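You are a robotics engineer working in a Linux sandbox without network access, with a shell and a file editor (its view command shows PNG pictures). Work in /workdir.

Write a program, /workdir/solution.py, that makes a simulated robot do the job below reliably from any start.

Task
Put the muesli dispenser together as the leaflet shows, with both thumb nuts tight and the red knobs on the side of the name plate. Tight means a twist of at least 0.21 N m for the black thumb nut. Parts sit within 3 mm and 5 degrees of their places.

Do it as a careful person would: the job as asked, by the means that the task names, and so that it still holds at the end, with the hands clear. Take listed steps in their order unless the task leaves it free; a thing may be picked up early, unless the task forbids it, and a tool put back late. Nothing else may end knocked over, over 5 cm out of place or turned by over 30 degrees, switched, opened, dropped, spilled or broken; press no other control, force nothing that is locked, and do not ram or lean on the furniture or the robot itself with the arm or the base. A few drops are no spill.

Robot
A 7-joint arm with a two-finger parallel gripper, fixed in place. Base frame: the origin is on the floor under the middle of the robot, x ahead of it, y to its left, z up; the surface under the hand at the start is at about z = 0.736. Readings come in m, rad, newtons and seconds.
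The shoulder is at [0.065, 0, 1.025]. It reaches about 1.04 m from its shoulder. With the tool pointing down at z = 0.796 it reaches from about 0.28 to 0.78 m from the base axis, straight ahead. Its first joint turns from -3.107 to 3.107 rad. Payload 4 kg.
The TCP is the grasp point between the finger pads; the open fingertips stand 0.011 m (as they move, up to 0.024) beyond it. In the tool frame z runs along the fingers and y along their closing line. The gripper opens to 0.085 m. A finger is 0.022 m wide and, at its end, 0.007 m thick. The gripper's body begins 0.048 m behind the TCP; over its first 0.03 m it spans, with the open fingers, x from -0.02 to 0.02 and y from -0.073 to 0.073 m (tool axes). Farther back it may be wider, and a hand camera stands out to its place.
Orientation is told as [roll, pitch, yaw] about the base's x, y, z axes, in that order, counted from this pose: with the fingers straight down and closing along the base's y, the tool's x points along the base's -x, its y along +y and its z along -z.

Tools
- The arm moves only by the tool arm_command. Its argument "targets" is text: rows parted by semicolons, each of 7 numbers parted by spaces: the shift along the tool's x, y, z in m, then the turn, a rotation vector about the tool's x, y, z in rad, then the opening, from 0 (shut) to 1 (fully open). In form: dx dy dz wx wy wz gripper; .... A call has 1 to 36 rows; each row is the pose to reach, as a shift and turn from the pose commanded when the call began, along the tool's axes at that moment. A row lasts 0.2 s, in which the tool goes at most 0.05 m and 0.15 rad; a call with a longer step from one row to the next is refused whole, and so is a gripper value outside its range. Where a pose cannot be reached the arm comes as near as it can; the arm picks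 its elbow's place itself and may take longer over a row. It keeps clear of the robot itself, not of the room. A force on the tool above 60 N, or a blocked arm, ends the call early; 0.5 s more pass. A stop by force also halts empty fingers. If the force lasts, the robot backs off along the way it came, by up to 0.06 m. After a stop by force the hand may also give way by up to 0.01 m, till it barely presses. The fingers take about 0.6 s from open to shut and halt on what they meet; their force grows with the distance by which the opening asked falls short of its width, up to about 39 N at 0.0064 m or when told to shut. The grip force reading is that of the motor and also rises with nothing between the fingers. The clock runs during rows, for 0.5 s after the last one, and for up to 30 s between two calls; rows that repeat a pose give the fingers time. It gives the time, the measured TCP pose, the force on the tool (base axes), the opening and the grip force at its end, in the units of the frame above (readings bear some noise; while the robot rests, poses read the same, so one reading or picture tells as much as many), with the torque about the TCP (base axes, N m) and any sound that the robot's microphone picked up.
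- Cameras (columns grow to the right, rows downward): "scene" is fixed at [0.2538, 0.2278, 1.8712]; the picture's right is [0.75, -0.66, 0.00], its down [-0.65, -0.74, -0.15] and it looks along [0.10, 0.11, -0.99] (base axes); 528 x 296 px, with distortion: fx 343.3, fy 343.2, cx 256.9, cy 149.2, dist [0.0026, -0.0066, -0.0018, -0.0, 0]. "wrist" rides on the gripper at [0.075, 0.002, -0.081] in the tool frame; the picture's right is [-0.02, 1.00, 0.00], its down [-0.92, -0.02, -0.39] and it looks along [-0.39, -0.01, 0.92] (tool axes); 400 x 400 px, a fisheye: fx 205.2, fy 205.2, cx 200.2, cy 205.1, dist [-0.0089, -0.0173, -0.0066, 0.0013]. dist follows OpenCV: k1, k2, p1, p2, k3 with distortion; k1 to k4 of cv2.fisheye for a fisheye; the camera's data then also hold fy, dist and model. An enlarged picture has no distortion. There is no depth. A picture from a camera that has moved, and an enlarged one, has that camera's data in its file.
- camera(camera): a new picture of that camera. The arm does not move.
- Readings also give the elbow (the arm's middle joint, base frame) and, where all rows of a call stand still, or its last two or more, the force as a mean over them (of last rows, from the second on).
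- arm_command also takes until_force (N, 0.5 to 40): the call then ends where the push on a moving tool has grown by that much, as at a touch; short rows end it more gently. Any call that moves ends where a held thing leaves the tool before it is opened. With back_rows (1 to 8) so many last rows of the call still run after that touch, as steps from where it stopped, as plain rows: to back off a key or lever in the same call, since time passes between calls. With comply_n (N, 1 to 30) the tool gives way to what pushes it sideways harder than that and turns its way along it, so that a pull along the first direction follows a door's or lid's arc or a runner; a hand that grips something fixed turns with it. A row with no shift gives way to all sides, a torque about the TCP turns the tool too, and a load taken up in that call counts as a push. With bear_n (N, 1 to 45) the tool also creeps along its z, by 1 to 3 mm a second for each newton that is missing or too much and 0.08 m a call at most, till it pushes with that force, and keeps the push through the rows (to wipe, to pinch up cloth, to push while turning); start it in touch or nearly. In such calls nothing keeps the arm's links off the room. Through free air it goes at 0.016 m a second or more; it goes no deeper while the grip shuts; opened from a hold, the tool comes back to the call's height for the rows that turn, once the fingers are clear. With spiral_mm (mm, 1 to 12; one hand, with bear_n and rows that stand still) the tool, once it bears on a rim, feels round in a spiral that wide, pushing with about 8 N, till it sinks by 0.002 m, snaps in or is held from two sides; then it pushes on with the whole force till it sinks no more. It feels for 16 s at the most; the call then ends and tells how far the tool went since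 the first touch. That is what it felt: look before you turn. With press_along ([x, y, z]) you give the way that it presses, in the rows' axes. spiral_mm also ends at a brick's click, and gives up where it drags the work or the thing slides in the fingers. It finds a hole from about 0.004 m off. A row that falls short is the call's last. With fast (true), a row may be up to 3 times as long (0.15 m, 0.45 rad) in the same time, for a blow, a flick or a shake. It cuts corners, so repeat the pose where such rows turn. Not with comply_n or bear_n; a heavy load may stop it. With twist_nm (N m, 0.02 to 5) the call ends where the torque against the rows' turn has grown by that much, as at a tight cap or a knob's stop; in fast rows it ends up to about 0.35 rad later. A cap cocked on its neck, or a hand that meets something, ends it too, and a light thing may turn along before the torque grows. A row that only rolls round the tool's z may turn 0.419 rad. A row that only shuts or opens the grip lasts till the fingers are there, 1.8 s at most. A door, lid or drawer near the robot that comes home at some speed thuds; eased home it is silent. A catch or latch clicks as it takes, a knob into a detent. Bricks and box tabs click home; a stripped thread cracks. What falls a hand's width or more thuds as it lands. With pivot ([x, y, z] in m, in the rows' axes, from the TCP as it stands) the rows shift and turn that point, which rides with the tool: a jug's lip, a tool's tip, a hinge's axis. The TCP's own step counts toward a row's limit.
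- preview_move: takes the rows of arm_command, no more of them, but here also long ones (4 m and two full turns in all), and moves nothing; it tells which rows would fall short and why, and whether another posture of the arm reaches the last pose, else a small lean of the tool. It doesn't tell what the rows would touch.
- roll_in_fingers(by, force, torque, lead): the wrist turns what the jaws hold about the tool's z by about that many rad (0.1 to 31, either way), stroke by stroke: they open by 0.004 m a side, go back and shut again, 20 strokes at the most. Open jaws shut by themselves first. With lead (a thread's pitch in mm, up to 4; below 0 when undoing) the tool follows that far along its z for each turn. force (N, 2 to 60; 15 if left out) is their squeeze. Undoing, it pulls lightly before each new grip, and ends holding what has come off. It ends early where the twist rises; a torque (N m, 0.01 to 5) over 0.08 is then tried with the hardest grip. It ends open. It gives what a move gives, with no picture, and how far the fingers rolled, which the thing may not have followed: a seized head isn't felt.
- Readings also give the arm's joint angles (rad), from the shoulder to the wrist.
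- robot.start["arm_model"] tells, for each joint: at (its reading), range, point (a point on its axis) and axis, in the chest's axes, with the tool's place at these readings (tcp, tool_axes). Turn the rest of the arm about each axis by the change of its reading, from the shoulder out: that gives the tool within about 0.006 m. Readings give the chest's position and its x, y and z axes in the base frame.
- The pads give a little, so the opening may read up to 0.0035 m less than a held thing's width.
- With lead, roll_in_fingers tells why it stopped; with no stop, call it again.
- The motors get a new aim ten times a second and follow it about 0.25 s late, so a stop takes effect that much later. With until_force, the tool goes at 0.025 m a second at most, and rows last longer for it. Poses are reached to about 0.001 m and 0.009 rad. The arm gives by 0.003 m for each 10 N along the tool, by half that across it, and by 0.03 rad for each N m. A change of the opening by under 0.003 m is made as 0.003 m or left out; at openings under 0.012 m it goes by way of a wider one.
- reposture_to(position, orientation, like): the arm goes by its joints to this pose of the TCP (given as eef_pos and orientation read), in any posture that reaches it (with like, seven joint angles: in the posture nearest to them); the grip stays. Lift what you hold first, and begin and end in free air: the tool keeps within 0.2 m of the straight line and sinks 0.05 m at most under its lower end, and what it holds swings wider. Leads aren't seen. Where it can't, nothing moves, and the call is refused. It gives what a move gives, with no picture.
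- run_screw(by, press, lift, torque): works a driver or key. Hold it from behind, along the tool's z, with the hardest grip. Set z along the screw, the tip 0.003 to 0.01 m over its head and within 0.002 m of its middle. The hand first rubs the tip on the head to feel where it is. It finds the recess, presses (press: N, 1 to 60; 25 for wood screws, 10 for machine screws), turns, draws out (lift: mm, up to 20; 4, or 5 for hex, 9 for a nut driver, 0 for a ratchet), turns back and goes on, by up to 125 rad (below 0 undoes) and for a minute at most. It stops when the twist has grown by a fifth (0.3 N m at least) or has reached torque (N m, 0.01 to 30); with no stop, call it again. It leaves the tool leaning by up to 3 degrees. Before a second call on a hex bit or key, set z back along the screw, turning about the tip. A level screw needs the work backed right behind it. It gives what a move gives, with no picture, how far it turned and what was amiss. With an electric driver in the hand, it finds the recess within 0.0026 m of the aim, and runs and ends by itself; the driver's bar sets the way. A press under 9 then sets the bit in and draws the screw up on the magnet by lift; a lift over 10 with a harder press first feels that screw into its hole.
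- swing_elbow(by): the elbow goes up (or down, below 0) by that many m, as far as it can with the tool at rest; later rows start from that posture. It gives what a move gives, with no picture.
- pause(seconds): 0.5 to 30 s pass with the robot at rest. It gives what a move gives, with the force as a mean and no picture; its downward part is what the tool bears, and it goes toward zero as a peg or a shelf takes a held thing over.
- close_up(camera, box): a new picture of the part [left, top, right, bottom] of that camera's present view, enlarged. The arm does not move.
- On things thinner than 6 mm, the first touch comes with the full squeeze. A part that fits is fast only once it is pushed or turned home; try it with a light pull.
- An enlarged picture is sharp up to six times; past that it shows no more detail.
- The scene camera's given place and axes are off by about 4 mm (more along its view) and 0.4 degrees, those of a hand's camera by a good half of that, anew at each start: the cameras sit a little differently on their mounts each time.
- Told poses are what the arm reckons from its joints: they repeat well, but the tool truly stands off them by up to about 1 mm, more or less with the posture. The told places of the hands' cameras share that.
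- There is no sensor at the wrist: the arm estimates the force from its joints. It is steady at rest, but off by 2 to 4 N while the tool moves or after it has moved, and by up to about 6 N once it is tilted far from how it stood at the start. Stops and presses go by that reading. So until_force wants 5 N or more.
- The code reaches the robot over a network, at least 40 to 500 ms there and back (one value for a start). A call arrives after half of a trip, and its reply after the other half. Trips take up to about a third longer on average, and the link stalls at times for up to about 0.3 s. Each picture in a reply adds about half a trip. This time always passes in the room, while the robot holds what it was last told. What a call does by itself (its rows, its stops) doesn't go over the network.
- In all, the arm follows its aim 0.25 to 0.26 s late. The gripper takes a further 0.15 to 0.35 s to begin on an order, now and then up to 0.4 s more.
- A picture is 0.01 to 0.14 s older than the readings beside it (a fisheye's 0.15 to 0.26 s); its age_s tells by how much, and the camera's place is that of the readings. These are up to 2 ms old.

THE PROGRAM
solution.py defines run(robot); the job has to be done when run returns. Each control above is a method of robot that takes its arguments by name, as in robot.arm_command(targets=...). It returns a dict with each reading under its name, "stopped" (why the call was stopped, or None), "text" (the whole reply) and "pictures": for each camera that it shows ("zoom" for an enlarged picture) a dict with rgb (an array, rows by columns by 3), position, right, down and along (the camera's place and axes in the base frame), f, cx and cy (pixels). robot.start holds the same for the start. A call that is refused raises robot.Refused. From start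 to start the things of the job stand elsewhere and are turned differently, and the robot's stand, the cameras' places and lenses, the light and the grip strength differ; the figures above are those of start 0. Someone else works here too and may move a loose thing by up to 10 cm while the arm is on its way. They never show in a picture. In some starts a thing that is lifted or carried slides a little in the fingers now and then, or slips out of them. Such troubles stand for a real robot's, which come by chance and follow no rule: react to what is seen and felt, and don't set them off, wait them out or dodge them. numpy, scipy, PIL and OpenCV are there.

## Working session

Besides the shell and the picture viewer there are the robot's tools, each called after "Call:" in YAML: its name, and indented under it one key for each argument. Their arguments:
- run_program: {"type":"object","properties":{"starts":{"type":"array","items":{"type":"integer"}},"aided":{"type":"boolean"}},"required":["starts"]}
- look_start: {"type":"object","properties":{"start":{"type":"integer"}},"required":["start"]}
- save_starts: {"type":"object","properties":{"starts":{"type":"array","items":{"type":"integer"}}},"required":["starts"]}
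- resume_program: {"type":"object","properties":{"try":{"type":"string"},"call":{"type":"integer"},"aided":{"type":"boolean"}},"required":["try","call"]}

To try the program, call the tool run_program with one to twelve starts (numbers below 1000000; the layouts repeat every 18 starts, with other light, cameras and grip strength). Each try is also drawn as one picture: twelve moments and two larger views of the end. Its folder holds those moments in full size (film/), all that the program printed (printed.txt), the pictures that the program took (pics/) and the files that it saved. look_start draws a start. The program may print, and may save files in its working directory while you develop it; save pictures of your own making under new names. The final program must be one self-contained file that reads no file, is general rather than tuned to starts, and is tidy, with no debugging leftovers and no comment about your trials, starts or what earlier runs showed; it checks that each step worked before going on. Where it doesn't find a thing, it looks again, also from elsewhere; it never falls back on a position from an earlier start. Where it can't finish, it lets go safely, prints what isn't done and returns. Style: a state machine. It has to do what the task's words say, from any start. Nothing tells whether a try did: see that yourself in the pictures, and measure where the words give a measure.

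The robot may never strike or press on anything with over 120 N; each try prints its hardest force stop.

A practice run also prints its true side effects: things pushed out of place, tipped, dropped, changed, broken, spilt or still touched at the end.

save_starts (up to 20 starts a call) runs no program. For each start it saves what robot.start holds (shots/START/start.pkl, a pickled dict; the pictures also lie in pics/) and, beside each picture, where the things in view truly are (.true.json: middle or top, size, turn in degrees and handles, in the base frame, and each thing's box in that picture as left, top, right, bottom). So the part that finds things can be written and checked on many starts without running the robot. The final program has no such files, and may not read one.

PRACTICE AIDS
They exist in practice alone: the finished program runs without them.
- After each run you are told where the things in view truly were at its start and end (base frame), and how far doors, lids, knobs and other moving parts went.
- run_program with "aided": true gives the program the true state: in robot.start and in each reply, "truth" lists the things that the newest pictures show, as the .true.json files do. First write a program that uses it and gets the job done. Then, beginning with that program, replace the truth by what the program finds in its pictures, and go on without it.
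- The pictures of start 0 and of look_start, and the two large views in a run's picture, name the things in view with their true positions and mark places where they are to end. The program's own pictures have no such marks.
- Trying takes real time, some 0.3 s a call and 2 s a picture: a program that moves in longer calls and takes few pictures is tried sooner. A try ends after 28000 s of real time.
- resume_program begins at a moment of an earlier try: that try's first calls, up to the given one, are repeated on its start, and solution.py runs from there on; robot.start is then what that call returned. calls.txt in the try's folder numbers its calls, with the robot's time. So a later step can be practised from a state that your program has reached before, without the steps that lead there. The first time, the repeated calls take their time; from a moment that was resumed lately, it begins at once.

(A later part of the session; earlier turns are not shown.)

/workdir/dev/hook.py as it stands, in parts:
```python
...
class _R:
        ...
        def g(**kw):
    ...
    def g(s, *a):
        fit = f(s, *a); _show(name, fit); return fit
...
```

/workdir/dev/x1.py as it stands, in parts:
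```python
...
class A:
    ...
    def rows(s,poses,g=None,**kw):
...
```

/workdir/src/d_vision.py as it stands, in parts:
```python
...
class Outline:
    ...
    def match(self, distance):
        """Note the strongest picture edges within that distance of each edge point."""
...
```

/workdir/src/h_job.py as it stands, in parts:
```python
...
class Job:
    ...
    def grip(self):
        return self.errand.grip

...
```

Call:
run_program:
  starts: [108,109,110,111,112,114,116,117]
  aided: true

```text
start 108: the program ran to its end; ended at 1480 s after 705 calls; force stops 0; side effects: none; picture: runs/016_start108/film.png
truly, at the start (base frame, m): muesli dispenser base middle [0.434, 0.416, 0.81], turned -33.0 degrees; crumb pan middle [0.097, 0.465, 0.745], turned -49.0 degrees; wire grate middle [0.521, 0.097, 0.752], turned -58.0 degrees; dispenser deck middle [0.334, 0.282, 0.741], turned 160.0 degrees; portion chute middle [0.324, 0.624, 0.781], turned -127.0 degrees; paddle wheel middle [0.055, 0.697, 0.754], turned -166.0 degrees; muesli hopper middle [0.216, 0.683, 0.804], turned -48.0 degrees; muesli hopper lid middle [0.201, 0.55, 0.754], turned -2.0 degrees; portion chute middle [0.683, 0.058, 0.781], turned -175.0 degrees; paddle wheel middle [0.56, 0.211, 0.754], turned -144.0 degrees; muesli hopper middle [0.8, 0.355, 0.804], turned 71.0 degrees; muesli hopper lid middle [0.727, 0.189, 0.754], turned 24.0 degrees; black thumb nut middle [0.155, 0.764, 0.744], turned 10.0 degrees; black thumb nut middle [0.446, 0.047, 0.744], turned -69.0 degrees; muesli dispenser leaflet middle [0.627, 0.625, 0.871], turned -43.0 degrees
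truly, at the end (base frame, m): muesli dispenser base middle [0.434, 0.416, 0.81], turned -33.0 degrees; crumb pan middle [0.435, 0.416, 0.759], turned 147.0 degrees; wire grate middle [0.435, 0.417, 0.77], turned -33.0 degrees; dispenser deck middle [0.434, 0.416, 0.87], turned 147.0 degrees; portion chute middle [0.483, 0.384, 0.892], turned 147.0 degrees; paddle wheel middle [0.475, 0.373, 0.901], turned -33.0 degrees; muesli hopper middle [0.386, 0.447, 0.994], turned -113.0 degrees; muesli hopper lid middle [0.386, 0.448, 1.072], turned -19.0 degrees; portion chute middle [0.386, 0.447, 0.892], turned 146.0 degrees; paddle wheel middle [0.378, 0.437, 0.901], turned -34.0 degrees; muesli hopper middle [0.483, 0.382, 0.994], turned 105.0 degrees; muesli hopper lid middle [0.483, 0.383, 1.072], turned 53.0 degrees; black thumb nut middle [0.546, 0.342, 0.883], turned 140.0 degrees; black thumb nut middle [0.321, 0.49, 0.883], turned -171.0 degrees
The fingers slip on the left nut at about 0.44 N m.
The fingers slip on the right nut at about 0.06 N m.
lift: stopped in row 6: the held thing left the tool; the commanded pose is now the measured one
lift: stopped in row 7: the held thing left the tool; the commanded pose is now the measured one
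bring: stopped in row 19: the held thing left the tool; the commanded pose is now the measured one
The dispenser is put together.

start 109: the program ran to its end; ended at 1778 s after 868 calls; force stops 0; side effects: none; picture: runs/016_start109/film.png
truly, at the start (base frame, m): muesli dispenser base middle [0.602, 0.315, 0.819], turned 31.0 degrees; crumb pan middle [0.231, 0.412, 0.756], turned -56.0 degrees; wire grate middle [0.694, -0.062, 0.762], turned -51.0 degrees; dispenser deck middle [0.411, 0.195, 0.752], turned -49.0 degrees; portion chute middle [0.421, 0.425, 0.791], turned -147.0 degrees; paddle wheel middle [0.076, 0.602, 0.765], turned -68.0 degrees; muesli hopper middle [0.472, 0.543, 0.813], turned -89.0 degrees; muesli hopper lid middle [0.322, 0.548, 0.764], turned -147.0 degrees; portion chute middle [0.806, 0.276, 0.791], turned -70.0 degrees; paddle wheel middle [0.772, 0.078, 0.765], turned -52.0 degrees; muesli hopper middle [0.877, 0.143, 0.813], turned 96.0 degrees; muesli hopper lid middle [0.674, 0.177, 0.764], turned -36.0 degrees; black thumb nut middle [0.185, 0.645, 0.755], turned 96.0 degrees; black thumb nut middle [0.577, 0.061, 0.755], turned 110.0 degrees
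truly, at the end (base frame, m): muesli dispenser base middle [0.602, 0.315, 0.819], turned 31.0 degrees; crumb pan middle [0.602, 0.315, 0.769], turned -149.0 degrees; wire grate middle [0.603, 0.315, 0.78], turned -148.0 degrees; dispenser deck middle [0.602, 0.315, 0.879], turned 30.0 degrees; portion chute middle [0.553, 0.286, 0.901], turned 30.0 degrees; paddle wheel middle [0.659, 0.331, 0.909], turned 30.0 degrees; muesli hopper middle [0.554, 0.286, 1.001], turned -133.0 degrees; muesli hopper lid middle [0.652, 0.343, 1.077], turned -151.0 degrees; portion chute middle [0.652, 0.343, 0.901], turned -150.0 degrees; paddle wheel middle [0.56, 0.275, 0.909], turned 30.0 degrees; muesli hopper middle [0.652, 0.342, 1.001], turned 112.0 degrees; muesli hopper lid middle [0.555, 0.286, 1.077], turned -18.0 degrees; black thumb nut middle [0.716, 0.382, 0.892], turned -27.0 degrees; black thumb nut middle [0.488, 0.247, 0.892], turned 90.0 degrees
approach: the nut is not where it was
The fingers slip on the left nut at about 0.15 N m.
The fingers slip on the right nut at about 0.47 N m.
retry: the part does not go home
The dispenser is put together.

start 110: the program ran to its end; ended at 1214 s after 571 calls; force stops 0; side effects: none; picture: runs/016_start110/film.png
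truly, at the start (base frame, m): muesli dispenser base middle [0.57, 0.038, 0.813], turned -103.0 degrees; crumb pan middle [0.45, 0.322, 0.751], turned -105.0 degrees; wire grate middle [0.371, -0.254, 0.758], turned -86.0 degrees; dispenser deck middle [0.418, 0.037, 0.747], turned -95.0 degrees; portion chute middle [0.716, 0.034, 0.785], turned 5.0 degrees; paddle wheel middle [0.573, 0.387, 0.76], turned 5.0 degrees; muesli hopper middle [0.716, 0.23, 0.808], turned 161.0 degrees; muesli hopper lid middle [0.589, 0.253, 0.76], turned -108.0 degrees; portion chute middle [0.709, -0.136, 0.785], turned -140.0 degrees; paddle wheel middle [0.598, -0.507, 0.76], turned 113.0 degrees; muesli hopper middle [0.641, -0.251, 0.808], turned -115.0 degrees; muesli hopper lid middle [0.484, -0.258, 0.76], turned 11.0 degrees; black thumb nut middle [0.713, 0.399, 0.75], turned 121.0 degrees; black thumb nut middle [0.529, -0.376, 0.75], turned 56.0 degrees
truly, at the end (base frame, m): muesli dispenser base middle [0.57, 0.038, 0.813], turned -103.0 degrees; crumb pan middle [0.569, 0.038, 0.764], turned -103.0 degrees; wire grate middle [0.57, 0.039, 0.775], turned -103.0 degrees; dispenser deck middle [0.57, 0.038, 0.872], turned -103.0 degrees; portion chute middle [0.557, -0.016, 0.893], turned 77.0 degrees; paddle wheel middle [0.571, 0.096, 0.902], turned -103.0 degrees; muesli hopper middle [0.557, -0.017, 0.991], turned 166.0 degrees; muesli hopper lid middle [0.558, -0.016, 1.066], turned -158.0 degrees; portion chute middle [0.583, 0.092, 0.893], turned -103.0 degrees; paddle wheel middle [0.545, -0.013, 0.902], turned -103.0 degrees; muesli hopper middle [0.584, 0.092, 0.991], turned -82.0 degrees; muesli hopper lid middle [0.584, 0.092, 1.066], turned 44.0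 degrees; black thumb nut middle [0.54, -0.089, 0.884], turned -4.0 degrees; black thumb nut middle [0.599, 0.164, 0.884], turned -3.0 degrees
The fingers slip on the left nut at about 0.54 N m.
The fingers slip on the right nut at about 0.50 N m.
The dispenser is put together.

start 111: the program ran to its end; ended at 1370 s after 664 calls; force stops 0; side effects: none; picture: runs/016_start111/film.png
truly, at the start (base frame, m): muesli dispenser base middle [0.636, 0.243, 0.819], turned -86.0 degrees; crumb pan middle [0.286, 0.353, 0.757], turned -66.0 degrees; wire grate middle [0.568, -0.138, 0.764], turned -57.0 degrees; dispenser deck middle [0.465, 0.116, 0.754], turned -77.0 degrees; portion chute middle [0.248, 0.616, 0.791], turned -79.0 degrees; paddle wheel middle [0.527, 0.494, 0.766], turned 39.0 degrees; muesli hopper middle [0.434, 0.697, 0.813], turned 120.0 degrees; muesli hopper lid middle [0.425, 0.428, 0.766], turned -61.0 degrees; portion chute middle [0.688, -0.244, 0.791], turned 43.0 degrees; paddle wheel middle [0.731, -0.144, 0.766], turned -33.0 degrees; muesli hopper middle [0.815, 0.105, 0.813], turned -50.0 degrees; muesli hopper lid middle [0.919, -0.18, 0.766], turned 179.0 degrees; black thumb nut middle [0.443, 0.569, 0.756], turned 117.0 degrees; black thumb nut middle [0.669, 0.011, 0.756], turned 69.0 degrees
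truly, at the end (base frame, m): muesli dispenser base middle [0.635, 0.242, 0.819], turned -86.0 degrees; crumb pan middle [0.635, 0.241, 0.771], turned -86.0 degrees; wire grate middle [0.636, 0.242, 0.781], turned -85.0 degrees; dispenser deck middle [0.635, 0.243, 0.877], turned -86.0 degrees; portion chute middle [0.639, 0.188, 0.898], turned -86.0 degrees; paddle wheel middle [0.626, 0.188, 0.906], turned -86.0 degrees; muesli hopper middle [0.639, 0.187, 0.994], turned 97.0 degrees; muesli hopper lid middle [0.631, 0.297, 1.068], turned -80.0 degrees; portion chute middle [0.631, 0.297, 0.898], turned 94.0 degrees; paddle wheel middle [0.618, 0.296, 0.906], turned -86.0 degrees; muesli hopper middle [0.631, 0.296, 0.994], turned -36.0 degrees; muesli hopper lid middle [0.64, 0.187, 1.068], turned -144.0 degrees; black thumb nut middle [0.645, 0.115, 0.889], turned -56.0 degrees; black thumb nut middle [0.626, 0.37, 0.889], turned -40.0 degrees
bring: stopped in row 23: the held thing left the tool; the commanded pose is now the measured one
lift: the part left the fingers
The fingers slip on the left nut at about 0.07 N m.
lift: stopped in row 7: the held thing left the tool; the commanded pose is now the measured one
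The fingers slip on the right nut at about 0.26 N m.
The dispenser is put together.

start 112: the program ran to its end; ended at 1275 s after 696 calls; force stops 0; side effects: none; picture: runs/016_start112/film.png
truly, at the start (base frame, m): muesli dispenser base middle [0.46, -0.241, 0.816], turned -97.0 degrees; crumb pan middle [0.354, 0.087, 0.754], turned -109.0 degrees; wire grate middle [0.261, -0.562, 0.761], turned -99.0 degrees; dispenser deck middle [0.307, -0.195, 0.751], turned 78.0 degrees; portion chute middle [0.607, -0.19, 0.788], turned -176.0 degrees; paddle wheel middle [0.509, 0.279, 0.763], turned -169.0 degrees; muesli hopper middle [0.667, 0.062, 0.81], turned -14.0 degrees; muesli hopper lid middle [0.498, 0.029, 0.763], turned 71.0 degrees; portion chute middle [0.595, -0.347, 0.788], turned 138.0 degrees; paddle wheel middle [0.397, -0.606, 0.763], turned -97.0 degrees; muesli hopper middle [0.456, -0.722, 0.81], turned 61.0 degrees; muesli hopper lid middle [0.425, -0.472, 0.763], turned -105.0 degrees; black thumb nut middle [0.613, -0.064, 0.753], turned -6.0 degrees; black thumb nut middle [0.554, -0.518, 0.753], turned -136.0 degrees; muesli dispenser leaflet middle [0.784, -0.299, 0.889], turned -98.0 degrees
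truly, at the end (base frame, m): muesli dispenser base middle [0.459, -0.241, 0.816], turned -97.0 degrees; crumb pan middle [0.459, -0.242, 0.768], turned 83.0 degrees; wire grate middle [0.46, -0.242, 0.778], turned -97.0 degrees; dispenser deck middle [0.459, -0.242, 0.874], turned 83.0 degrees; portion chute middle [0.466, -0.188, 0.895], turned -97.0 degrees; paddle wheel middle [0.442, -0.295, 0.903], turned -97.0 degrees; muesli hopper middle [0.466, -0.189, 0.991], turned -53.0 degrees; muesli hopper lid middle [0.466, -0.189, 1.065], turned 54.0 degrees; portion chute middle [0.453, -0.297, 0.895], turned 83.0 degrees; paddle wheel middle [0.453, -0.186, 0.903], turned -97.0 degrees; muesli hopper middle [0.452, -0.297, 0.991], turned 88.0 degrees; muesli hopper lid middle [0.453, -0.297, 1.065], turned -102.0 degrees; black thumb nut middle [0.474, -0.115, 0.886], turned -82.0 degrees; black thumb nut middle [0.444, -0.368, 0.886], turned 167.0 degrees
approach: the grate is not where it was
The fingers slip on the left nut at about 0.44 N m.
The fingers slip on the right nut at about 0.49 N m.
The dispenser is put together.

start 114: the program ran to its end; ended at 1764 s after 968 calls; force stops 0; side effects: none; picture: runs/016_start114/film.png
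truly, at the start (base frame, m): muesli dispenser base middle [0.487, 0.25, 0.819], turned -62.0 degrees; crumb pan middle [0.144, 0.415, 0.757], turned -56.0 degrees; wire grate middle [0.634, -0.143, 0.763], turned -45.0 degrees; dispenser deck middle [0.358, 0.12, 0.753], turned -45.0 degrees; portion chute middle [0.585, 0.377, 0.791], turned 67.0 degrees; paddle wheel middle [0.544, 0.457, 0.766], turned 122.0 degrees; muesli hopper middle [0.393, 0.573, 0.813], turned -56.0 degrees; muesli hopper lid middle [0.316, 0.457, 0.765], turned -50.0 degrees; portion chute middle [0.824, -0.172, 0.791], turned -125.0 degrees; paddle wheel middle [0.728, 0.22, 0.766], turned -107.0 degrees; muesli hopper middle [0.873, -0.012, 0.813], turned -122.0 degrees; muesli hopper lid middle [0.601, 0.044, 0.765], turned -44.0 degrees; black thumb nut middle [0.184, 0.526, 0.756], turned 148.0 degrees; black thumb nut middle [0.505, -0.064, 0.756], turned 170.0 degrees
truly, at the end (base frame, m): muesli dispenser base middle [0.487, 0.25, 0.819], turned -62.0 degrees; crumb pan middle [0.486, 0.25, 0.77], turned -62.0 degrees; wire grate middle [0.487, 0.251, 0.781], turned -62.0 degrees; dispenser deck middle [0.487, 0.251, 0.876], turned -62.0 degrees; portion chute middle [0.461, 0.299, 0.897], turned 118.0 degrees; paddle wheel middle [0.502, 0.196, 0.906], turned -62.0 degrees; muesli hopper middle [0.462, 0.3, 0.994], turned -73.0 degrees; muesli hopper lid middle [0.462, 0.301, 1.068], turned -77.0 degrees; portion chute middle [0.513, 0.201, 0.897], turned -62.0 degrees; paddle wheel middle [0.45, 0.293, 0.906], turned -62.0 degrees; muesli hopper middle [0.514, 0.201, 0.994], turned -138.0 degrees; muesli hopper lid middle [0.514, 0.202, 1.068], turned -25.0 degrees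; black thumb nut middle [0.547, 0.137, 0.889], turned 168.0 degrees; black thumb nut middle [0.427, 0.363, 0.889], turned -76.0 degrees
The fingers slip on the left nut at about 0.19 N m.
The fingers slip on the right nut at about 0.12 N m.
lift: stopped in row 6: the held thing left the tool; the commanded pose is now the measured one
retry: the part does not go home
The dispenser is put together.

start 116: the program ran to its end; ended at 1357 s after 618 calls; force stops 0; side effects: none; picture: runs/016_start116/film.png
truly, at the start (base frame, m): muesli dispenser base middle [0.522, 0.229, 0.809], turned -45.0 degrees; crumb pan middle [0.233, 0.308, 0.748], turned -43.0 degrees; wire grate middle [0.615, -0.05, 0.755], turned 102.0 degrees; dispenser deck middle [0.4, 0.105, 0.745], turned 138.0 degrees; portion chute middle [0.632, 0.35, 0.782], turned 100.0 degrees; paddle wheel middle [0.235, 0.483, 0.757], turned -49.0 degrees; muesli hopper middle [0.266, 0.626, 0.803], turned -128.0 degrees; muesli hopper lid middle [0.386, 0.457, 0.757], turned -39.0 degrees; portion chute middle [0.703, 0.226, 0.782], turned -73.0 degrees; paddle wheel middle [0.754, -0.196, 0.757], turned 85.0 degrees; muesli hopper middle [0.928, -0.05, 0.803], turned -33.0 degrees; muesli hopper lid middle [0.79, 0.09, 0.757], turned -63.0 degrees; black thumb nut middle [0.481, 0.625, 0.748], turned -139.0 degrees; black thumb nut middle [0.745, -0.02, 0.748], turned -90.0 degrees
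truly, at the end (base frame, m): muesli dispenser base middle [0.522, 0.229, 0.809], turned -45.0 degrees; crumb pan middle [0.522, 0.229, 0.762], turned 135.0 degrees; wire grate middle [0.522, 0.23, 0.772], turned 135.0 degrees; dispenser deck middle [0.52, 0.228, 0.866], turned 135.0 degrees; portion chute middle [0.482, 0.267, 0.886], turned 135.0 degrees; paddle wheel middle [0.474, 0.258, 0.895], turned -45.0 degrees; muesli hopper middle [0.483, 0.268, 0.981], turned -174.0 degrees; muesli hopper lid middle [0.483, 0.268, 1.054], turned -63.0 degrees; portion chute middle [0.559, 0.19, 0.886], turned -45.0 degrees; paddle wheel middle [0.551, 0.181, 0.895], turned -45.0 degrees; muesli hopper middle [0.56, 0.19, 0.981], turned 4.0 degrees; muesli hopper lid middle [0.561, 0.19, 1.054], turned -56.0 degrees; black thumb nut middle [0.611, 0.14, 0.878], turned 179.0 degrees; black thumb nut middle [0.433, 0.317, 0.878], turned -20.0 degrees
The fingers slip on the left nut at about 0.37 N m.
The fingers slip on the right nut at about 0.38 N m.
The dispenser is put together.

start 117: the program did not end by itself; ended at 40 s after 30 calls; force stops 0; side effects: none; picture: runs/016_start117/film.png
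truly, at the start (base frame, m): muesli dispenser base middle [0.551, 0.161, 0.814], turned -74.0 degrees; crumb pan middle [0.311, 0.406, 0.75], turned -79.0 degrees; wire grate middle [0.5, -0.266, 0.756], turned 150.0 degrees; dispenser deck middle [0.375, 0.012, 0.746], turned 109.0 degrees; portion chute middle [0.692, 0.16, 0.785], turned 39.0 degrees; paddle wheel middle [0.478, 0.545, 0.759], turned -80.0 degrees; muesli hopper middle [0.62, 0.495, 0.808], turned 138.0 degrees; muesli hopper lid middle [0.484, 0.38, 0.758], turned -74.0 degrees; portion chute middle [0.681, -0.082, 0.785], turned -76.0 degrees; paddle wheel middle [0.67, -0.331, 0.759], turned -176.0 degrees; muesli hopper middle [0.79, -0.195, 0.808], turned 138.0 degrees; muesli hopper lid middle [0.561, -0.073, 0.758], turned -71.0 degrees; black thumb nut middle [0.327, 0.634, 0.749], turned -59.0 degrees; black thumb nut middle [0.738, -0.055, 0.749], turned -44.0 degrees
truly, at the end (base frame, m): muesli dispenser base middle [0.551, 0.161, 0.814], turned -74.0 degrees; crumb pan middle [0.311, 0.406, 0.75], turned -79.0 degrees; wire grate middle [0.5, -0.266, 0.756], turned 150.0 degrees; dispenser deck middle [0.375, 0.012, 0.746], turned 109.0 degrees; portion chute middle [0.692, 0.16, 0.785], turned 39.0 degrees; paddle wheel middle [0.478, 0.545, 0.759], turned -80.0 degrees; muesli hopper middle [0.62, 0.495, 0.808], turned 138.0 degrees; muesli hopper lid middle [0.484, 0.38, 0.758], turned -74.0 degrees; portion chute middle [0.681, -0.082, 0.785], turned -76.0 degrees; paddle wheel middle [0.67, -0.331, 0.759], turned -176.0 degrees; muesli hopper middle [0.79, -0.195, 0.808], turned 138.0 degrees; muesli hopper lid middle [0.561, -0.073, 0.758], turned -71.0 degrees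; black thumb nut middle [0.327, 0.634, 0.749], turned -59.0 degrees; black thumb nut middle [0.738, -0.055, 0.749], turned -44.0 degrees
```

```bash
cd /workdir; cat runs/016_start117/printed.txt | tail -20; tail -22 runs/016_start117/log.txt | cut -c1-220; ls runs/016_start117; tail -4 runs/016_start117/calls.txt | cut -c1-200; for n in 108 109 110 111 112 114 116; do tail -1 runs/016_start$n/log.txt; grep "^==" runs/016_start$n/log.txt | tail -1; done; du -sh runs/016_start108; df -h /workdir | tail -1
```

```text
   c1 t1 paus 0.5 [372.8 350.5 989.2] F [ 0. -0.  0.] Tz 0.00 w85.1 g0 q3567 [-0.1  0.1  1.2  2.3]  
== unfold [pan] call 3 cpu 0
   c4 t4 arm_ [ 372.9  350.2 1130.3] F [ 4. -0.  0.] Tz 0.03 w85.1 g0 q3567 [-0.2  0.1  1.6  2.3]  
== survey [pan] call 4 cpu 0
   c5 t9 arm_ [ 309.   545.8 1129.7] F [2. 0. 1.] Tz 0.10 w85.1 g0 q3567 [ 0.2 -0.1  1.4  0.1]  
   c8 t12 arm_ [ 494.9  412.1 1129.7] F [ 2. -1. -0.] Tz 0.30 w85.1 g0 q3567 [ 0.3 -0.2  1.4  0.1]  
   c11 t16 arm_ [ 618.8  219.2 1130.7] F [ 0. -1.  2.] Tz 0.35 w85.1 g0 q3567 [ 0.4 -0.3  1.4  0.1]  
   c14 t20 arm_ [ 659.5   -6.4 1130.7] F [ 2. -1.  1.] Tz 0.12 w85.1 g0 q3567 [ 0.5 -0.3  1.5  0.2]  
   c17 t23 arm_ [ 614.4 -229.8 1130.4] F [ 3. -2.  2.] Tz 0.13 w85.1 g0 q3567 [ 0.6 -0.4  1.5  0.2]  
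   c20 t27 arm_ [ 486.3 -420.2 1129.9] F [2. 0. 1.] Tz 0.07 w85.1 g0 q3567 [ 0.7 -0.4  1.5  0.2]  
   c23 t30 arm_ [ 326.1 -227.6 1130.5] F [ 1. -0. -0.] Tz 0.14 w85.1 g0 q3567 [ 0.7 -0.1  1.6  0.1]  
   c25 t33 arm_ [ 408.4  -39.8 1129. ] F [1. 0. 1.] Tz 0.17 w85.1 g0 q3567 [ 0.4 -0.   1.6  0. ]  
   c27 t36 arm_ [ 370.4  161.4 1129.5] F [ 0. -2.  1.] Tz 0.07 w85.1 g0 q3567 [ 0.1 -0.   1.6  0. ]  
   c29 t39 arm_ [ 226.5  307.  1130.8] F [ 1. -1.  1.] Tz 0.23 w85.1 g0 q3567 [-0.2  0.   1.6 -0. ]  
== find_base [pan] call 30 cpu 1
calls.txt
film
film.png
log.txt
pics
printed.txt
solution.py
27 36.4 s arm_command
28 36.7 s close_up
29 39.4 s arm_command
30 39.7 s close_up
END real 1395
== finish [] call 703 cpu 153
END real 1756
== finish [] call 866 cpu 227
END real 1096
== finish [] call 569 cpu 103
END real 1359
== finish [] call 662 cpu 217
END real 1349
== finish [] call 694 cpu 167
END real 1903
== finish [] call 966 cpu 294
END real 1324
== finish [] call 616 cpu 170
159M	runs/016_start108
/dev/vda        252G  4.2G   77G   6% /
```

View /workdir/runs/016_start108/film.png

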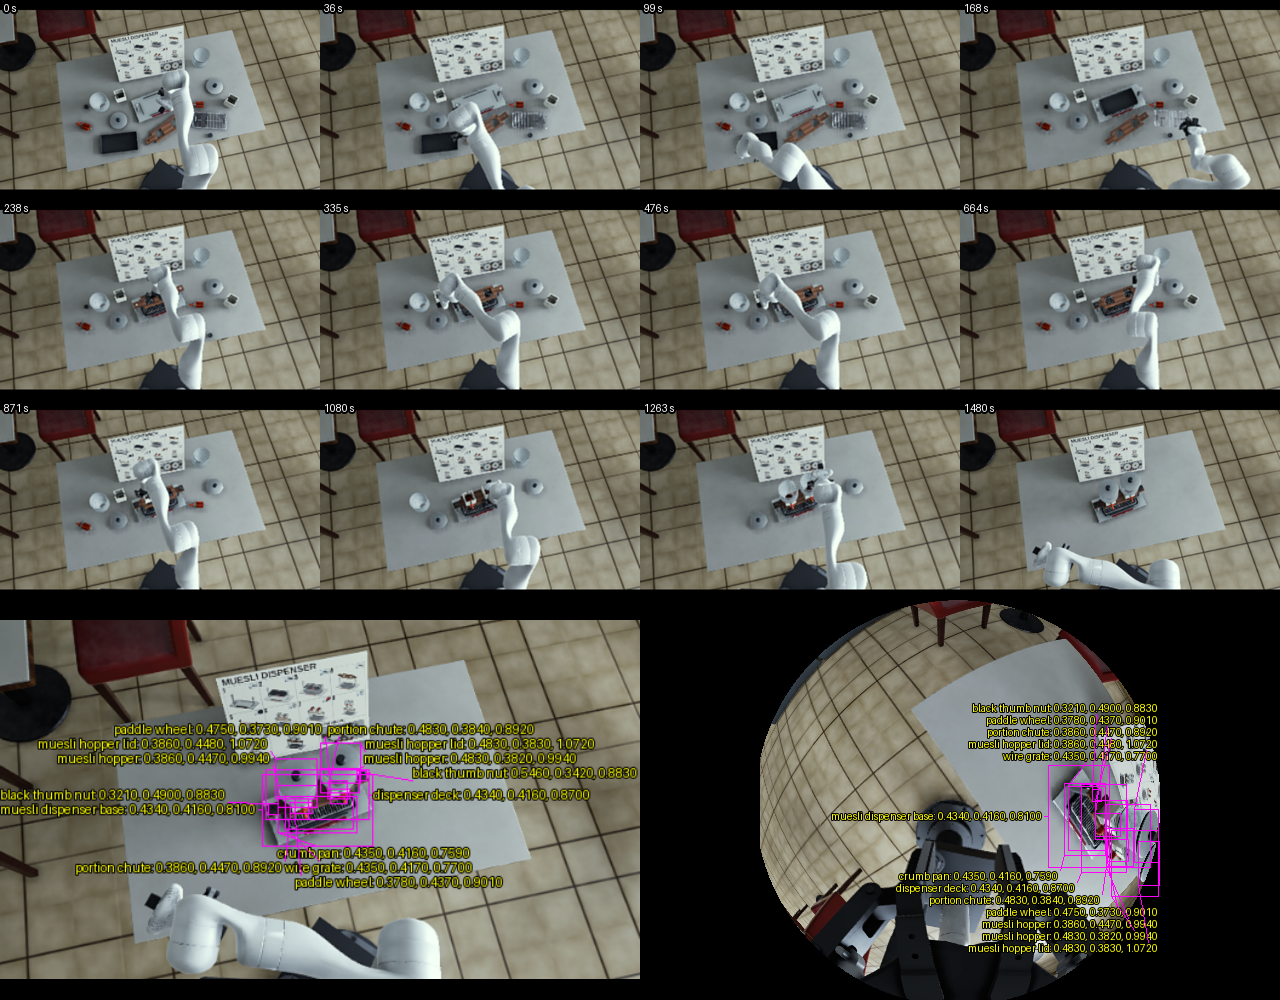

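```bash
cd /workdir; cat > dev/tw.py <<'EOF'
import sys,re
for nm in sys.argv[1:]:
    on=False
    for l in open(f'/workdir/runs/{nm}/log.txt'):
        if l.startswith('=='):
            if on:
                print(nm[-3:],name,'g',rows[0][3],grip[-45:].strip()); 
                print('   z ',' '.join('%5.1f'%(rows[i][0]-rows[0][0]) for i in range(0,len(rows)-1,4)))
                print('   w ',' '.join('%5.1f'%(rows[i][2]) for i in range(0,len(rows)-1,4)))
                print('   T ',' '.join('%5.2f'%(rows[i][1]) for i in range(0,len(rows)-1,4)))
                print('   To',' '.join('%5.2f'%(rows[i+1][1]) for i in range(0,len(rows)-1,4)))
            on=l.startswith('== tighten'); rows=[]; name=l[11:30]
        elif l.startswith('  grip'): grip=re.sub(' +',' ',l)
        elif 'ACCEPT' in l and 'nut' in l: print('  ',l.strip())
        elif on:
            m=re.search(r'([-\d.]+) *\] F.*Tz (\S+) w(\S+) g(\d+)',l)
            if m: rows.append([float(x) for x in m.groups()])
EOF
python3 dev/tw.py 016_start108 016_start109 016_start111 016_start114 016_start116
```

```text
108 [left nut] call 185 g 34.0 .00 w 26.9 polar [ 62. 555. 911. 0. 0. -1.]
   z    0.0  -0.6  -1.8  -2.5  -2.6  -3.7  -4.1  -4.8  -5.0  -5.9  -6.4  -6.8  -6.7
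   w   25.9  25.9  25.9  25.9  25.7  25.9  25.9  25.9  25.9  25.9  25.9  25.9  27.3
   T   0.10  0.21  0.15  0.05  0.04 -0.04 -0.08 -0.08  0.06  0.06  0.05  0.05  0.43
   To  0.10 -0.02 -0.07 -0.11  0.01  0.04 -0.02  0.03 -0.14  0.07  0.03  0.05 -0.01
   ACCEPT left nut [ 0.   0.4 -0.1] askew 0.0
108 [right nut] call 27 g 34.0 .00 w 26.9 polar [ 35. 595. 911. 0. -0. 5.]
   z    0.0  -0.3  -1.2  -2.3  -2.3  -3.2  -4.0  -4.3  -5.0  -5.5  -6.3  -6.9  -7.2  -7.1  -7.3  -7.5  -7.2  -7.0
   w   27.3  27.3  27.3  27.3  27.3  27.5  27.5  27.5  27.5  27.5  28.1  28.1  28.1  26.5  26.5  26.5  26.7  26.7
   T   0.11  0.06  0.13  0.10  0.02  0.18 -0.06  0.10  0.16  0.01  0.04 -0.03  0.02 -0.08 -0.06  0.09 -0.07  0.06
   To  0.03  0.07 -0.01 -0.03  0.02  0.06  0.02  0.07  0.14 -0.02 -0.11 -0.07  0.00  0.10  0.11  0.05 -0.03  0.00
   ACCEPT right nut [ 0.1  0.3 -0. ] askew 0.0
109 [left nut] call 207 g 26.0 00 w 26.5 polar [ 30. 494. 919. 0. -0. -1.]
   z    0.0  -1.6  -2.0  -2.6  -3.2  -3.4  -4.6  -5.0  -5.6  -6.2  -6.7  -7.0  -7.8  -8.8  -9.3  -8.9  -9.5  -9.4  -9.3
   w   26.6  27.4  27.4  27.4  27.4  27.4  27.4  27.4  27.4  27.4  26.6  26.3  25.6  25.2  25.9  25.9  26.3  26.3  26.3
   T  -0.11 -0.10 -0.09  0.01  0.09 -0.14 -0.07  0.02 -0.25 -0.07  0.00 -0.24 -0.15  0.02  0.01 -0.06 -0.23  0.11 -0.02
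   To -0.05 -0.01 -0.02 -0.02  0.11 -0.06  0.03 -0.10 -0.01  0.00 -0.11 -0.05 -0.14 -0.13 -0.03 -0.08 -0.01 -0.01 -0.06
   ACCEPT left nut [-0.1 -0.  -0.1] askew 0.0
109 [right nut] call 32 g 26.0 00 w 26.5 polar [ 30. 752. 923. 3. -20. 9.]
   z    0.0  -0.8  -1.0  -1.7  -1.7  -2.0  -3.0  -3.0  -3.2  -3.8  -3.9  -4.0  -4.9  -4.7  -5.6  -5.8  -5.9  -6.6  -6.6  -7.2  -8.5  -8.2  -7.5  -7.6  -7.5
   w   26.3  27.4  25.6  27.4  26.3  26.6  27.4  25.6  27.4  25.6  27.4  26.6  25.6  27.4  25.6  27.4  26.6  25.6  27.4  25.6  27.4  26.6  26.3  27.4  27.4
   T  -0.30 -0.12 -0.21 -0.08 -0.15 -0.12 -0.13 -0.12 -0.11 -0.22  0.08 -0.11 -0.29 -0.14 -0.06 -0.22 -0.32 -0.11 -0.27 -0.06 -0.05 -0.23 -0.09 -0.03  0.22
   To -0.15 -0.27 -0.17 -0.16 -0.23 -0.27 -0.18 -0.14 -0.31 -0.22  0.06 -0.17 -0.20 -0.24 -0.28 -0.24 -0.22 -0.22 -0.06 -0.17 -0.06  0.01 -0.28 -0.18 -0.25
   ACCEPT right nut [-0.2 -0.2 -0.3] askew 0.0
111 [left nut] call 256 g 21.0 0 w 25.6 polar [ 33. 674. 914. -0. -5. -0.]
   z    0.0  -0.4  -1.1  -1.8  -2.2  -2.6  -2.9  -4.0  -3.4  -4.7  -2.8  -2.8  -2.3
   w   26.2  26.2  26.2  25.9  25.0  24.3  25.0  25.0  25.0  25.0  25.3  25.6  25.6
   T   0.11 -0.29 -0.07 -0.12 -0.11  0.01 -0.12  0.05 -0.01  0.08 -0.32 -0.13  0.05
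   To  0.08 -0.09 -0.13 -0.18 -0.18 -0.01 -0.30 -0.02  0.03  0.07 -0.10 -0.01  0.03
   ACCEPT left nut [-0.3  0.3 -0.1] askew 0.0
111 [right nut] call 36 g 21.0 .00 w 25.6 polar [ 11. 597. 913. 0. -0. 0.]
   z    0.0  -0.8  -2.0  -2.5  -2.7  -4.0  -4.1  -4.7  -5.2  -6.0  -5.9  -5.4  -5.6  -5.6
   w   25.0  24.3  25.0  25.0  25.0  25.0  25.0  25.0  25.0  25.0  25.0  24.3  25.0  25.0
   T  -0.03  0.11  0.01 -0.08 -0.30 -0.03 -0.04 -0.05  0.04 -0.05  0.11 -0.04  0.04 -0.04
   To -0.02  0.10 -0.01 -0.09 -0.35 -0.04 -0.06 -0.06  0.03 -0.11 -0.15 -0.13 -0.11  0.02
   ACCEPT right nut [-0.1  0.3 -0.1] askew 0.0
114 [left nut] call 184 g 30.0 00 w 25.5 polar [ 45. 517. 912. 0. -0. -0.]
   z    0.0  -1.2  -1.3  -1.7  -2.9  -3.6  -3.5  -4.3  -4.9  -5.4  -6.0  -6.3  -6.9  -7.4  -7.4  -7.4  -7.3
   w   25.6  25.6  26.0  26.0  26.0  26.4  26.4  26.4  26.4  26.4  26.4  26.4  26.0  25.6  25.6  25.6  26.0
   T   0.06 -0.21 -0.15 -0.22 -0.27 -0.03 -0.12 -0.11 -0.13 -0.07 -0.05  0.02 -0.12  0.04  0.07 -0.03  0.17
   To -0.01 -0.06 -0.20 -0.22 -0.25 -0.03 -0.14 -0.13 -0.16 -0.08 -0.06 -0.05 -0.08  0.03 -0.02 -0.22  0.03
   ACCEPT left nut [-0.2 -0.3 -0.1] askew 0.0
114 [right nut] call 28 g 30.0 00 w 25.5 polar [ 16. 507. 913. 0. -0. -1.]
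   z    0.0  -0.6  -1.5  -1.9  -3.2  -2.9  -4.0  -4.2  -5.1  -5.5  -6.2  -7.1  -7.5  -8.1  -7.9  -8.0  -7.6  -7.9  -7.7
   w   24.4  24.8  24.8  24.8  24.8  24.8  24.8  24.8  24.8  25.2  25.2  25.6  25.6  24.8  24.8  25.2  25.2  25.2  25.6
   T  -0.21 -0.12 -0.10 -0.01 -0.11 -0.09 -0.15 -0.03  0.02 -0.06 -0.21 -0.04 -0.17 -0.04 -0.15 -0.30 -0.11 -0.18 -0.07
   To -0.10 -0.14 -0.12 -0.09 -0.17 -0.05 -0.18 -0.02  0.01 -0.07 -0.18 -0.26 -0.14 -0.16 -0.03 -0.16 -0.13 -0.06 -0.08
   ACCEPT right nut [-0.1 -0.7 -0.1] askew 0.0
116 [left nut] call 182 g 24.0 0.00 w 25.1 polar [ 41. 488. 905. 0. 0. 3.]
   z    0.0  -1.3  -1.9  -2.1  -2.8  -3.6  -3.8  -4.6  -5.0  -6.0  -6.6  -7.0  -7.6  -7.4
   w   24.5  24.1  24.5  24.5  24.5  24.5  24.5  24.5  24.5  24.5  24.5  24.5  24.5  25.2
   T  -0.04  0.01  0.05  0.00  0.03  0.00 -0.11 -0.04 -0.09 -0.02 -0.05 -0.03 -0.06  0.22
   To -0.07 -0.03 -0.06 -0.01  0.08 -0.17  0.06 -0.04 -0.13 -0.05 -0.06 -0.14 -0.05 -0.15
   ACCEPT left nut [-0.   0.7 -0.1] askew 0.0
116 [right nut] call 27 g 24.0 .00 w 25.1 polar [ 14. 567. 905. 0. 0. 29.]
   z    0.0  -0.7  -1.5  -2.3  -2.5  -3.1  -4.0  -4.4  -4.9  -5.5  -6.3  -7.1  -7.9  -7.7
   w   25.8  25.8  25.8  25.5  24.5  24.1  24.5  24.5  24.5  24.5  24.5  24.5  24.5  24.8
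   T  -0.03  0.02 -0.01  0.00  0.00  0.00 -0.06  0.00 -0.15  0.05 -0.10  0.10 -0.08  0.32
   To -0.04  0.00 -0.06  0.01 -0.12 -0.03 -0.04 -0.06 -0.08 -0.02 -0.14 -0.12 -0.06 -0.06
   ACCEPT right nut [ 1.   0.6 -0.1] askew 0.0
```

```bash
cd /workdir; cat > dev/seq.py <<'EOF'
import sys,re,glob
AB=dict(approach='',grasp='',lift='',bring='',align='',insert='',release='',check='',choose='',plan='.',retry='r',start_thread='',tighten='',accept='',set_down='S',recover='!',look_about='L',review='',find_parts='',survey='V',inspect='I',unfold='',find_base='',calibrate='',finish='')
for pat in sys.argv[1:]:
  for d in sorted(glob.glob(f'/workdir/runs/{pat}*')):
    out=[]; cur=None; g=0
    for l in open(d+'/log.txt'):
        m=re.match(r'== (\w+) \[(.*)\] call (\d+)',l)
        if m:
            if m[2]!=cur: cur=m[2]; out.append(' '+(cur.split()[-1][:2] if cur else 'END'))
            out.append(AB.get(m[1],'<%s>'%m[1]))
        m=re.search(r' g(\d+) q',l)
        if m: g=max(g,int(m[1]))
    print(d.split('/')[-1],'g%d'%g,re.sub(r'r{3,}',lambda m:'r%d'%len(m[0]),''.join(out)))
EOF
python3 dev/seq.py 016; grep -h EXTRA runs/016*/log.txt | sed 's/.*EXTRA//' | cut -c1-90 | sort | uniq -c | sort -rn | head; grep -H "TROUBLE\|NEWPLACE" runs/016*/log.txt | grep -A1 TROUBLE | cut -c14-150 | sed 's/log.txt//'
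```

```text
016_start108 g35  paV. gr. de. nu.. nu.. ch. ch.. wh. wh.S. ho. ho.r4 li. li.!L.!L.!L. END
016_start109 g26  paV. gr. de. nu.!L.. nu..I ch.. ch..S. wh. wh. ho. ho.r13!S. li. li. END
016_start110 g39  paV. gr. de. nu.. nu.. ch.. ch. wh. wh.S. ho. ho. li. li. END
016_start111 g22  paV.!L.!L.r gr. de. nu.. nu.!L.. ch. ch. wh. wh. ho.r ho. li. li. END
016_start112 g34  paV. gr.!L. de. nu.. nu.. ch. ch. wh. wh. ho. ho.r10 li. li. END
016_start114 g30  paV. gr. de. nu.. nu.. ch. ch.r12 wh. wh.S.!L. ho. ho.r13!S. li. li. END
016_start116 g25  paV. gr. de. nu.. nu.. ch.. ch.. wh. wh.S. ho. ho.rr li. li. END
016_start117 g0  paV
      5  {'out of reach, approached as far as the arm can': 'row 1'}
      2  {'heard': 'thud'}
      1  {'out of reach, approached as far as the arm can': "row 14 (row 14: the arm would meet th
t108/:!! TROUBLE lift right lid stopped in row 6: the held thing left the tool; the commanded pose is now the measured one
t108/:!! TROUBLE lift right lid stopped in row 7: the held thing left the tool; the commanded pose is now the measured one
t108/:## NEWPLACE lid [715. 183. 754.] yaw 27.0 tilt 0 call 649
t108/:!! TROUBLE bring right lid stopped in row 19: the held thing left the tool; the commanded pose is now the measured one
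t108/:## NEWPLACE lid [617. 258. 754.] yaw 35.0 tilt 0 call 670

t109/:!! TROUBLE approach left nut the nut is not where it was
t109/:## NEWPLACE nut [488. 247. 900.] yaw 45.0 tilt 0 call 197

t109/:!! TROUBLE retry right hopper the part does not go home
t109/:## NEWPLACE lid [ 555.  286. 1116.] yaw -18.0 tilt 0 call 827

t111/:!! TROUBLE bring pan stopped in row 23: the held thing left the tool; the commanded pose is now the measured one
t111/:!! TROUBLE lift pan the part left the fingers
t111/:## NEWPLACE pan [656. 239. 777.] yaw -87.0 tilt 0 call 78

t111/:!! TROUBLE lift right nut stopped in row 7: the held thing left the tool; the commanded pose is now the measured one
t111/:## NEWPLACE nut [419. 608. 756.] yaw -108.0 tilt 0 call 321

t112/:!! TROUBLE approach grate the grate is not where it was
t112/:## NEWPLACE grate [ 459. -241.  822.] yaw -96.0 tilt 1 call 112

t114/:!! TROUBLE lift right wheel stopped in row 6: the held thing left the tool; the commanded pose is now the measured one
t114/:## NEWPLACE wheel [502. 196. 985.] yaw -62.0 tilt 0 call 625

t114/:!! TROUBLE retry right hopper the part does not go home
t114/:## NEWPLACE hopper [ 515.  201. 1033.] yaw -139.0 tilt 0 call 898
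```

```bash
cd /workdir; cat > st.sh <<'EOF'
#!/bin/bash
# usage: st.sh run "step name" from count [grep filter] : log lines of a step
f=/workdir/runs/$1/log.txt; n=$(grep -n "^== .*\[$2\]" $f | head -1 | cut -d: -f1)
tail -n +$n $f | grep -E "${5:-.}" | sed -n ${3:-1},$((${3:-1}+${4:-40}))p | sed -e 's/  */ /g' -e 's/\[ /[/g' -e 's/ \]/]/g' -e 's/ q3567 \[[^]]*\]//' -e 's/: the force on the tool.*//' -e 's/ cpu [0-9]*//' | cut -c1-170
EOF
chmod +x st.sh; ./st.sh 016_start114 "right hopper" 1 52 "grip|fit_|OFF|STOP"; ./st.sh 016_start114 "right chute" 1 26 "grip|fit_|OFF|STOP"
```

```text
 grip hopper cost 0.00 w 2.8 polar [-4. 805. 878. 2. -30. 4.] 
 fit_part203 hopper 0.74/428 moved [-0.2 0.2 -0.1] [0. -0. 0.1] true [0.7 0.1 -1.6] tilt 0/0.0 yaw 1.8 
 fit_part204 hopper 0.71/864 moved [0.1 0. -0.1] [0. 0. 0.7] true [0.6 0.1 -1.8] tilt 0/0.0 yaw 2.5 
 fit_load205 hopper 0.58/297 moved [7.7 -1.2 -0.8] [-0.6 -2.1 0.7] true [0.1 0.8 -2.6] tilt 2/2.0 yaw -2.1 
 fit_load206 hopper 0.78/297 moved [8.1 1.9 -0.3] [0.8 -2.1 -0.4] true [-0.8 -1.1 -2.3] tilt 2/1.5 yaw -3.2 SLID
 fit_stand207 base 0.80/312 moved [1.2 1. -0.] [-0. 0. 0.2] true [1.2 -0.1 -1.4] tilt 0/0.0 yaw 0.0 
 OFF [-3.7 1.1 39.3] [1.4 -0.2 -1.3] SLID
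 fit_load208 hopper 0.74/299 moved [-1.2 0. 0.2] [-0. 0.6 0.] true [0.2 -0.8 -1.9] tilt 3/0.6 yaw -2.8 
 fit_stand209 base 0.74/386 moved [-0.1 -0.2 -0.2] [-0. 0. 0.1] true [1. -0.1 -1.6] tilt 0/0.0 yaw 0.1 
 OFF [-1.3 0.6 13.9] [0.1 0.5 0.] 
 fit_load210 hopper 0.75/302 moved [0.5 -0.1 0.3] [-0.1 -0.2 0.1] true [-0.9 -0.2 -2.1] tilt 3/0.6 yaw -2.8 
 fit_stand211 base 0.70/439 moved [0.1 0.2 -0.2] [-0. 0. 0.] true [1.2 -0.1 -1.6] tilt 0/0.0 yaw 0.2 
 OFF [1.1 -0.6 13.6] [-0.3 -0.6 0.] 
 fit_load212 hopper 0.83/247 moved [-3. 1. -4.] [0.4 0.9 -0.2] true [-1.1 3.2 -3.8] tilt 3/4.4 yaw 0.1 SLID
 fit_stand213 base 0.74/396 moved [-0. -0.2 -0.2] [-0. 0. -0.1] true [1. -0.1 -1.6] tilt 0/0.0 yaw 0.1 
 OFF [-1.1 -8.6 11.1] [-4.4 0.7 2.9] SLID
 fit_load214 hopper 0.74/262 moved [2. 0.3 0.3] [0.1 -1.2 -0.2] true [-1.2 3.1 -3.5] tilt 3/0.9 yaw -0.2 
 fit_stand215 base 0.69/302 moved [0.6 -0.1 -0.1] [-0. 0. -0.] true [1.3 -0.7 -1.5] tilt 0/0.0 yaw 0.1 
 OFF [1.7 -0.1 14.1] [0.2 -0.9 -0.3] 
 fit_load216 hopper 0.80/262 moved [-0.6 -0.1 0.1] [-0.1 0.4 0.1] true [-0.6 2.7 -4.4] tilt 3/1.5 yaw 0.1 
 fit_stand217 base 0.72/276 moved [0.1 -0. 0.2] [-0. -0. -0.] true [1.3 -0.8 -1.2] tilt 0/0.0 yaw 0.0 
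 OFF [-2.6 -1.3 12.9] [-0.5 1.5 0.1] 
 c700 t1372 arm_ 8 [516.6 156. 1070.6] F [1. -5. 0.] Tz 0.27 w5.6 g28 STOP in row 6
 fit_load218 hopper 0.80/262 moved [0.9 0.1 0.2] [0. -0.5 -0.1] true [-1. 3.3 -4.6] tilt 3/0.9 yaw 0.0 
 fit_stand219 base 0.70/312 moved [-0.1 -0.2 0.1] [-0. -0. 0.1] true [1.1 -0.9 -1.3] tilt 0/0.0 yaw 0.1 
 OFF [1.6 0.5 5.9] [0.1 -0.9 -0.1] 
 fit_load220 hopper 0.76/259 moved [2.4 0.2 0.3] [0.1 -1.4 -0.2] true [-2.2 2.9 -4.1] tilt 3/1.7 yaw -0.1 
 fit_stand221 base 0.69/315 moved [-0. -0. 0.1] [-0. -0. -0.1] true [1.1 -0.9 -1.3] tilt 0/0.0 yaw 0.0 
 OFF [2.8 -1.8 13.4] [0.2 -1.6 -0.2] 
 fit_load222 hopper 0.79/260 moved [2.8 0.4 0.2] [0.1 -1.6 -0.2] true [-1.5 2.4 -4.3] tilt 4/0.5 yaw -0.2 
 fit_stand223 base 0.72/254 moved [-0. 0.3 0.2] [-0. -0. -0.] true [1.3 -0.7 -1.2] tilt 0/0.0 yaw 0.0 
 OFF [0.7 0.8 13.] [-0.1 -0.5 -0.3] 
 fit_load224 hopper 0.74/261 moved [2.7 0.4 0.2] [0.2 -1.6 -0.3] true [-1.7 2.9 -4.4] tilt 4/0.3 yaw -0.7 
 fit_stand225 base 0.74/253 moved [-0.1 -0.1 0.2] [-0. -0. 0.1] true [1.2 -0.6 -1.2] tilt 0/0.0 yaw 0.1 
 OFF [-0.3 -0.3 13.9] [0.2 0.2 0.1] 
 c713 t1389 arm_ 8 [516.5 154.4 1070.5] F [-1. -3. -1.] Tz 0.23 w5.6 g28 STOP in row 6
 fit_load226 hopper 0.75/261 moved [2.7 0.3 0.3] [0.1 -1.6 -0.2] true [-1.6 2.3 -4.] tilt 4/0.2 yaw -0.7 
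 fit_stand227 base 0.71/242 moved [0. 0.1 0.2] [-0. -0. -0.] true [1.2 -0.6 -1.3] tilt 0/0.0 yaw 0.1 
 OFF [-0.2 0.1 6.4] [0. 0.2 0.2] 
 fit_load228 hopper 0.74/260 moved [2.5 0.1 0.3] [0. -1.5 -0.2] true [-1.3 2.5 -4.1] tilt 4/0.3 yaw -0.6 
 fit_stand229 base 0.69/271 moved [-0. -0. 0.] [-0. -0. 0.] true [1.2 -0.6 -1.4] tilt 0/0.0 yaw 0.1 
 OFF [-0.7 3.3 13.4] [0. 0.3 0.2] 
 fit_load230 hopper 0.75/262 moved [2.1 0.5 0.1] [0.2 -1.3 -0.3] true [-1.5 2.4 -4.1] tilt 4/0.1 yaw -0.2 
 fit_stand231 base 0.73/271 moved [0.1 -0.2 0.2] [-0. -0. -0.1] true [1.1 -0.8 -1.2] tilt 0/0.0 yaw 0.0 
 OFF [-1. 0.2 13.3] [-0. 0.1 -0.2] 
 fit_load232 hopper 0.76/262 moved [2.2 0.4 0.1] [0.2 -1.3 -0.2] true [-1.6 2.2 -3.8] tilt 4/0.1 yaw -0.1 
 fit_stand233 base 0.66/279 moved [0.3 0.2 0.2] [-0. -0. 0.1] true [1.4 -0.9 -1.2] tilt 0/0.0 yaw 0.1 
 OFF [0.5 -0.1 13.5] [-0.1 0.1 -0.3] 
 c726 t1407 arm_ 8 [515.3 158.1 1070.] F [0. -3. 0.] Tz 0.18 w5.6 g28 STOP in row 6
 fit_load234 hopper 0.77/260 moved [2.5 0.1 0.3] [0. -1.4 -0.2] true [-1.6 3.2 -4.2] tilt 4/0.3 yaw -0.4 
 fit_stand235 base 0.73/272 moved [-0.3 -0. 0.2] [-0. -0. -0.] true [1.3 -0.7 -1.2] tilt 0/0.0 yaw 0.1 
 OFF [0.3 -1. 6.1] [-0.3 -0.2 0.5] 
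 fit_load236 hopper 0.82/265 moved [-0.6 -0. 0.2] [-0. 0.3 0.1] true [-0.7 3.1 -4.5] tilt 4/1.4 yaw -0.2 
 grip chute cost 0.00 w 54.8 polar [-12. 778. 832. -8. -18. -23.] 
 fit_part70 chute 0.89/586 moved [-0.6 -0.2 0.] [-0. -0. 0.3] true [0.2 0.3 -1.1] tilt 0/0.0 yaw 0.1 
 fit_part71 chute 0.90/1092 moved [0.1 -0.1 0.] [-0. -0. -0.] true [0.3 0.3 -1.1] tilt 0/0.0 yaw 0.1 
 fit_load72 chute 0.76/592 moved [-0.1 -0.3 -0.5] [-0.2 -0. 0.] true [0. -0.9 -1.7] tilt 0/0.4 yaw 0.3 
 fit_load73 chute 0.63/594 moved [-0.1 -0.9 0.4] [-0.2 0. 0.] true [1.2 0.6 3.] tilt 0/0.2 yaw -0.3 
 fit_stand74 base 0.78/1552 moved [0.4 1. -0.1] [-0. 0. 0.1] true [0.8 0.1 -1.5] tilt 0/0.0 yaw -0.1 
 OFF [0.1 1.6 54.8] [0.1 0.2 -0.1] 
 fit_load75 chute 0.63/599 moved [-0.2 -1.3 0.4] [-0.5 0.1 -0.] true [1.3 0.3 3.1] tilt 0/0.3 yaw -0.3 
 fit_stand76 base 0.77/1297 moved [-0. 0. -0.1] [-0. -0. 0.] true [0.8 0.2 -1.5] tilt 0/0.0 yaw -0.1 
 OFF [-0.4 -0.7 29.9] [-0.2 0.3 -0.1] 
 fit_load77 chute 0.66/598 moved [-0.3 -1.3 0.4] [-0.5 0.1 -0.] true [1.2 0.4 3.1] tilt 0/0.4 yaw -0.3 
 fit_stand78 base 0.77/1308 moved [-0. -0.1 -0.1] [-0. -0. 0.] true [0.7 0.2 -1.5] tilt 0/0.0 yaw -0.0 
 OFF [-0.3 -0.7 30.9] [-0.2 0.3 -0.1] 
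 c415 t928 arm_ 8 [508.6 199.4 941.8] F [1. -3. -1.] Tz 0.19 w54.8 g30 STOP in row 5
 fit_load79 chute 0.65/600 moved [-0.2 -1.6 0.4] [-0.7 0.1 -0.] true [1.2 0.3 3.5] tilt 0/0.7 yaw -0.3 
 fit_stand80 base 0.81/1074 moved [0. -0.1 -0.2] [-0. -0. -0.] true [0.7 0.1 -1.6] tilt 0/0.0 yaw -0.0 
 OFF [-0.1 -1.1 4.4] [-0.7 -0.2 -0.1] 
 fit_load81 chute 0.62/600 moved [-0.3 -1.5 0.4] [-0.6 0.1 -0.] true [1.1 0.1 3.4] tilt 1/0.1 yaw 0.2 
 fit_stand82 base 0.80/1316 moved [0. 0. -0.1] [-0. -0. 0.] true [0.7 0.1 -1.5] tilt 0/0.0 yaw -0.0 
 OFF [1.6 -0.5 30.2] [-0.1 0. 0.4] 
 fit_load83 chute 0.62/600 moved [-0.2 -1.5 0.4] [-0.6 0.1 -0.] true [1.1 0.7 3.] tilt 1/0.1 yaw -0.3 
 fit_stand84 base 0.78/1270 moved [0.1 0.1 -0.1] [-0. -0. -0.] true [0.8 0.1 -1.5] tilt 0/0.0 yaw -0.0 
 OFF [0.5 0.2 30.8] [-0.1 -0. -0.1] 
 c425 t943 arm_ 8 [509.2 198.6 941.9] F [1. -0. 0.] Tz -0.08 w54.8 g30 STOP in row 5
 fit_load85 chute 0.65/604 moved [-0.3 -1.7 0.4] [-0.8 0.1 -0.] true [1.7 0.6 3.5] tilt 0/0.6 yaw -0.1 
 fit_stand86 base 0.80/1072 moved [0. -0. -0.2] [-0. -0. 0.] true [0.8 0.1 -1.6] tilt 0/0.0 yaw -0.0 
 OFF [1. -1.1 4.4] [-0.6 -0.1 0.] 
```

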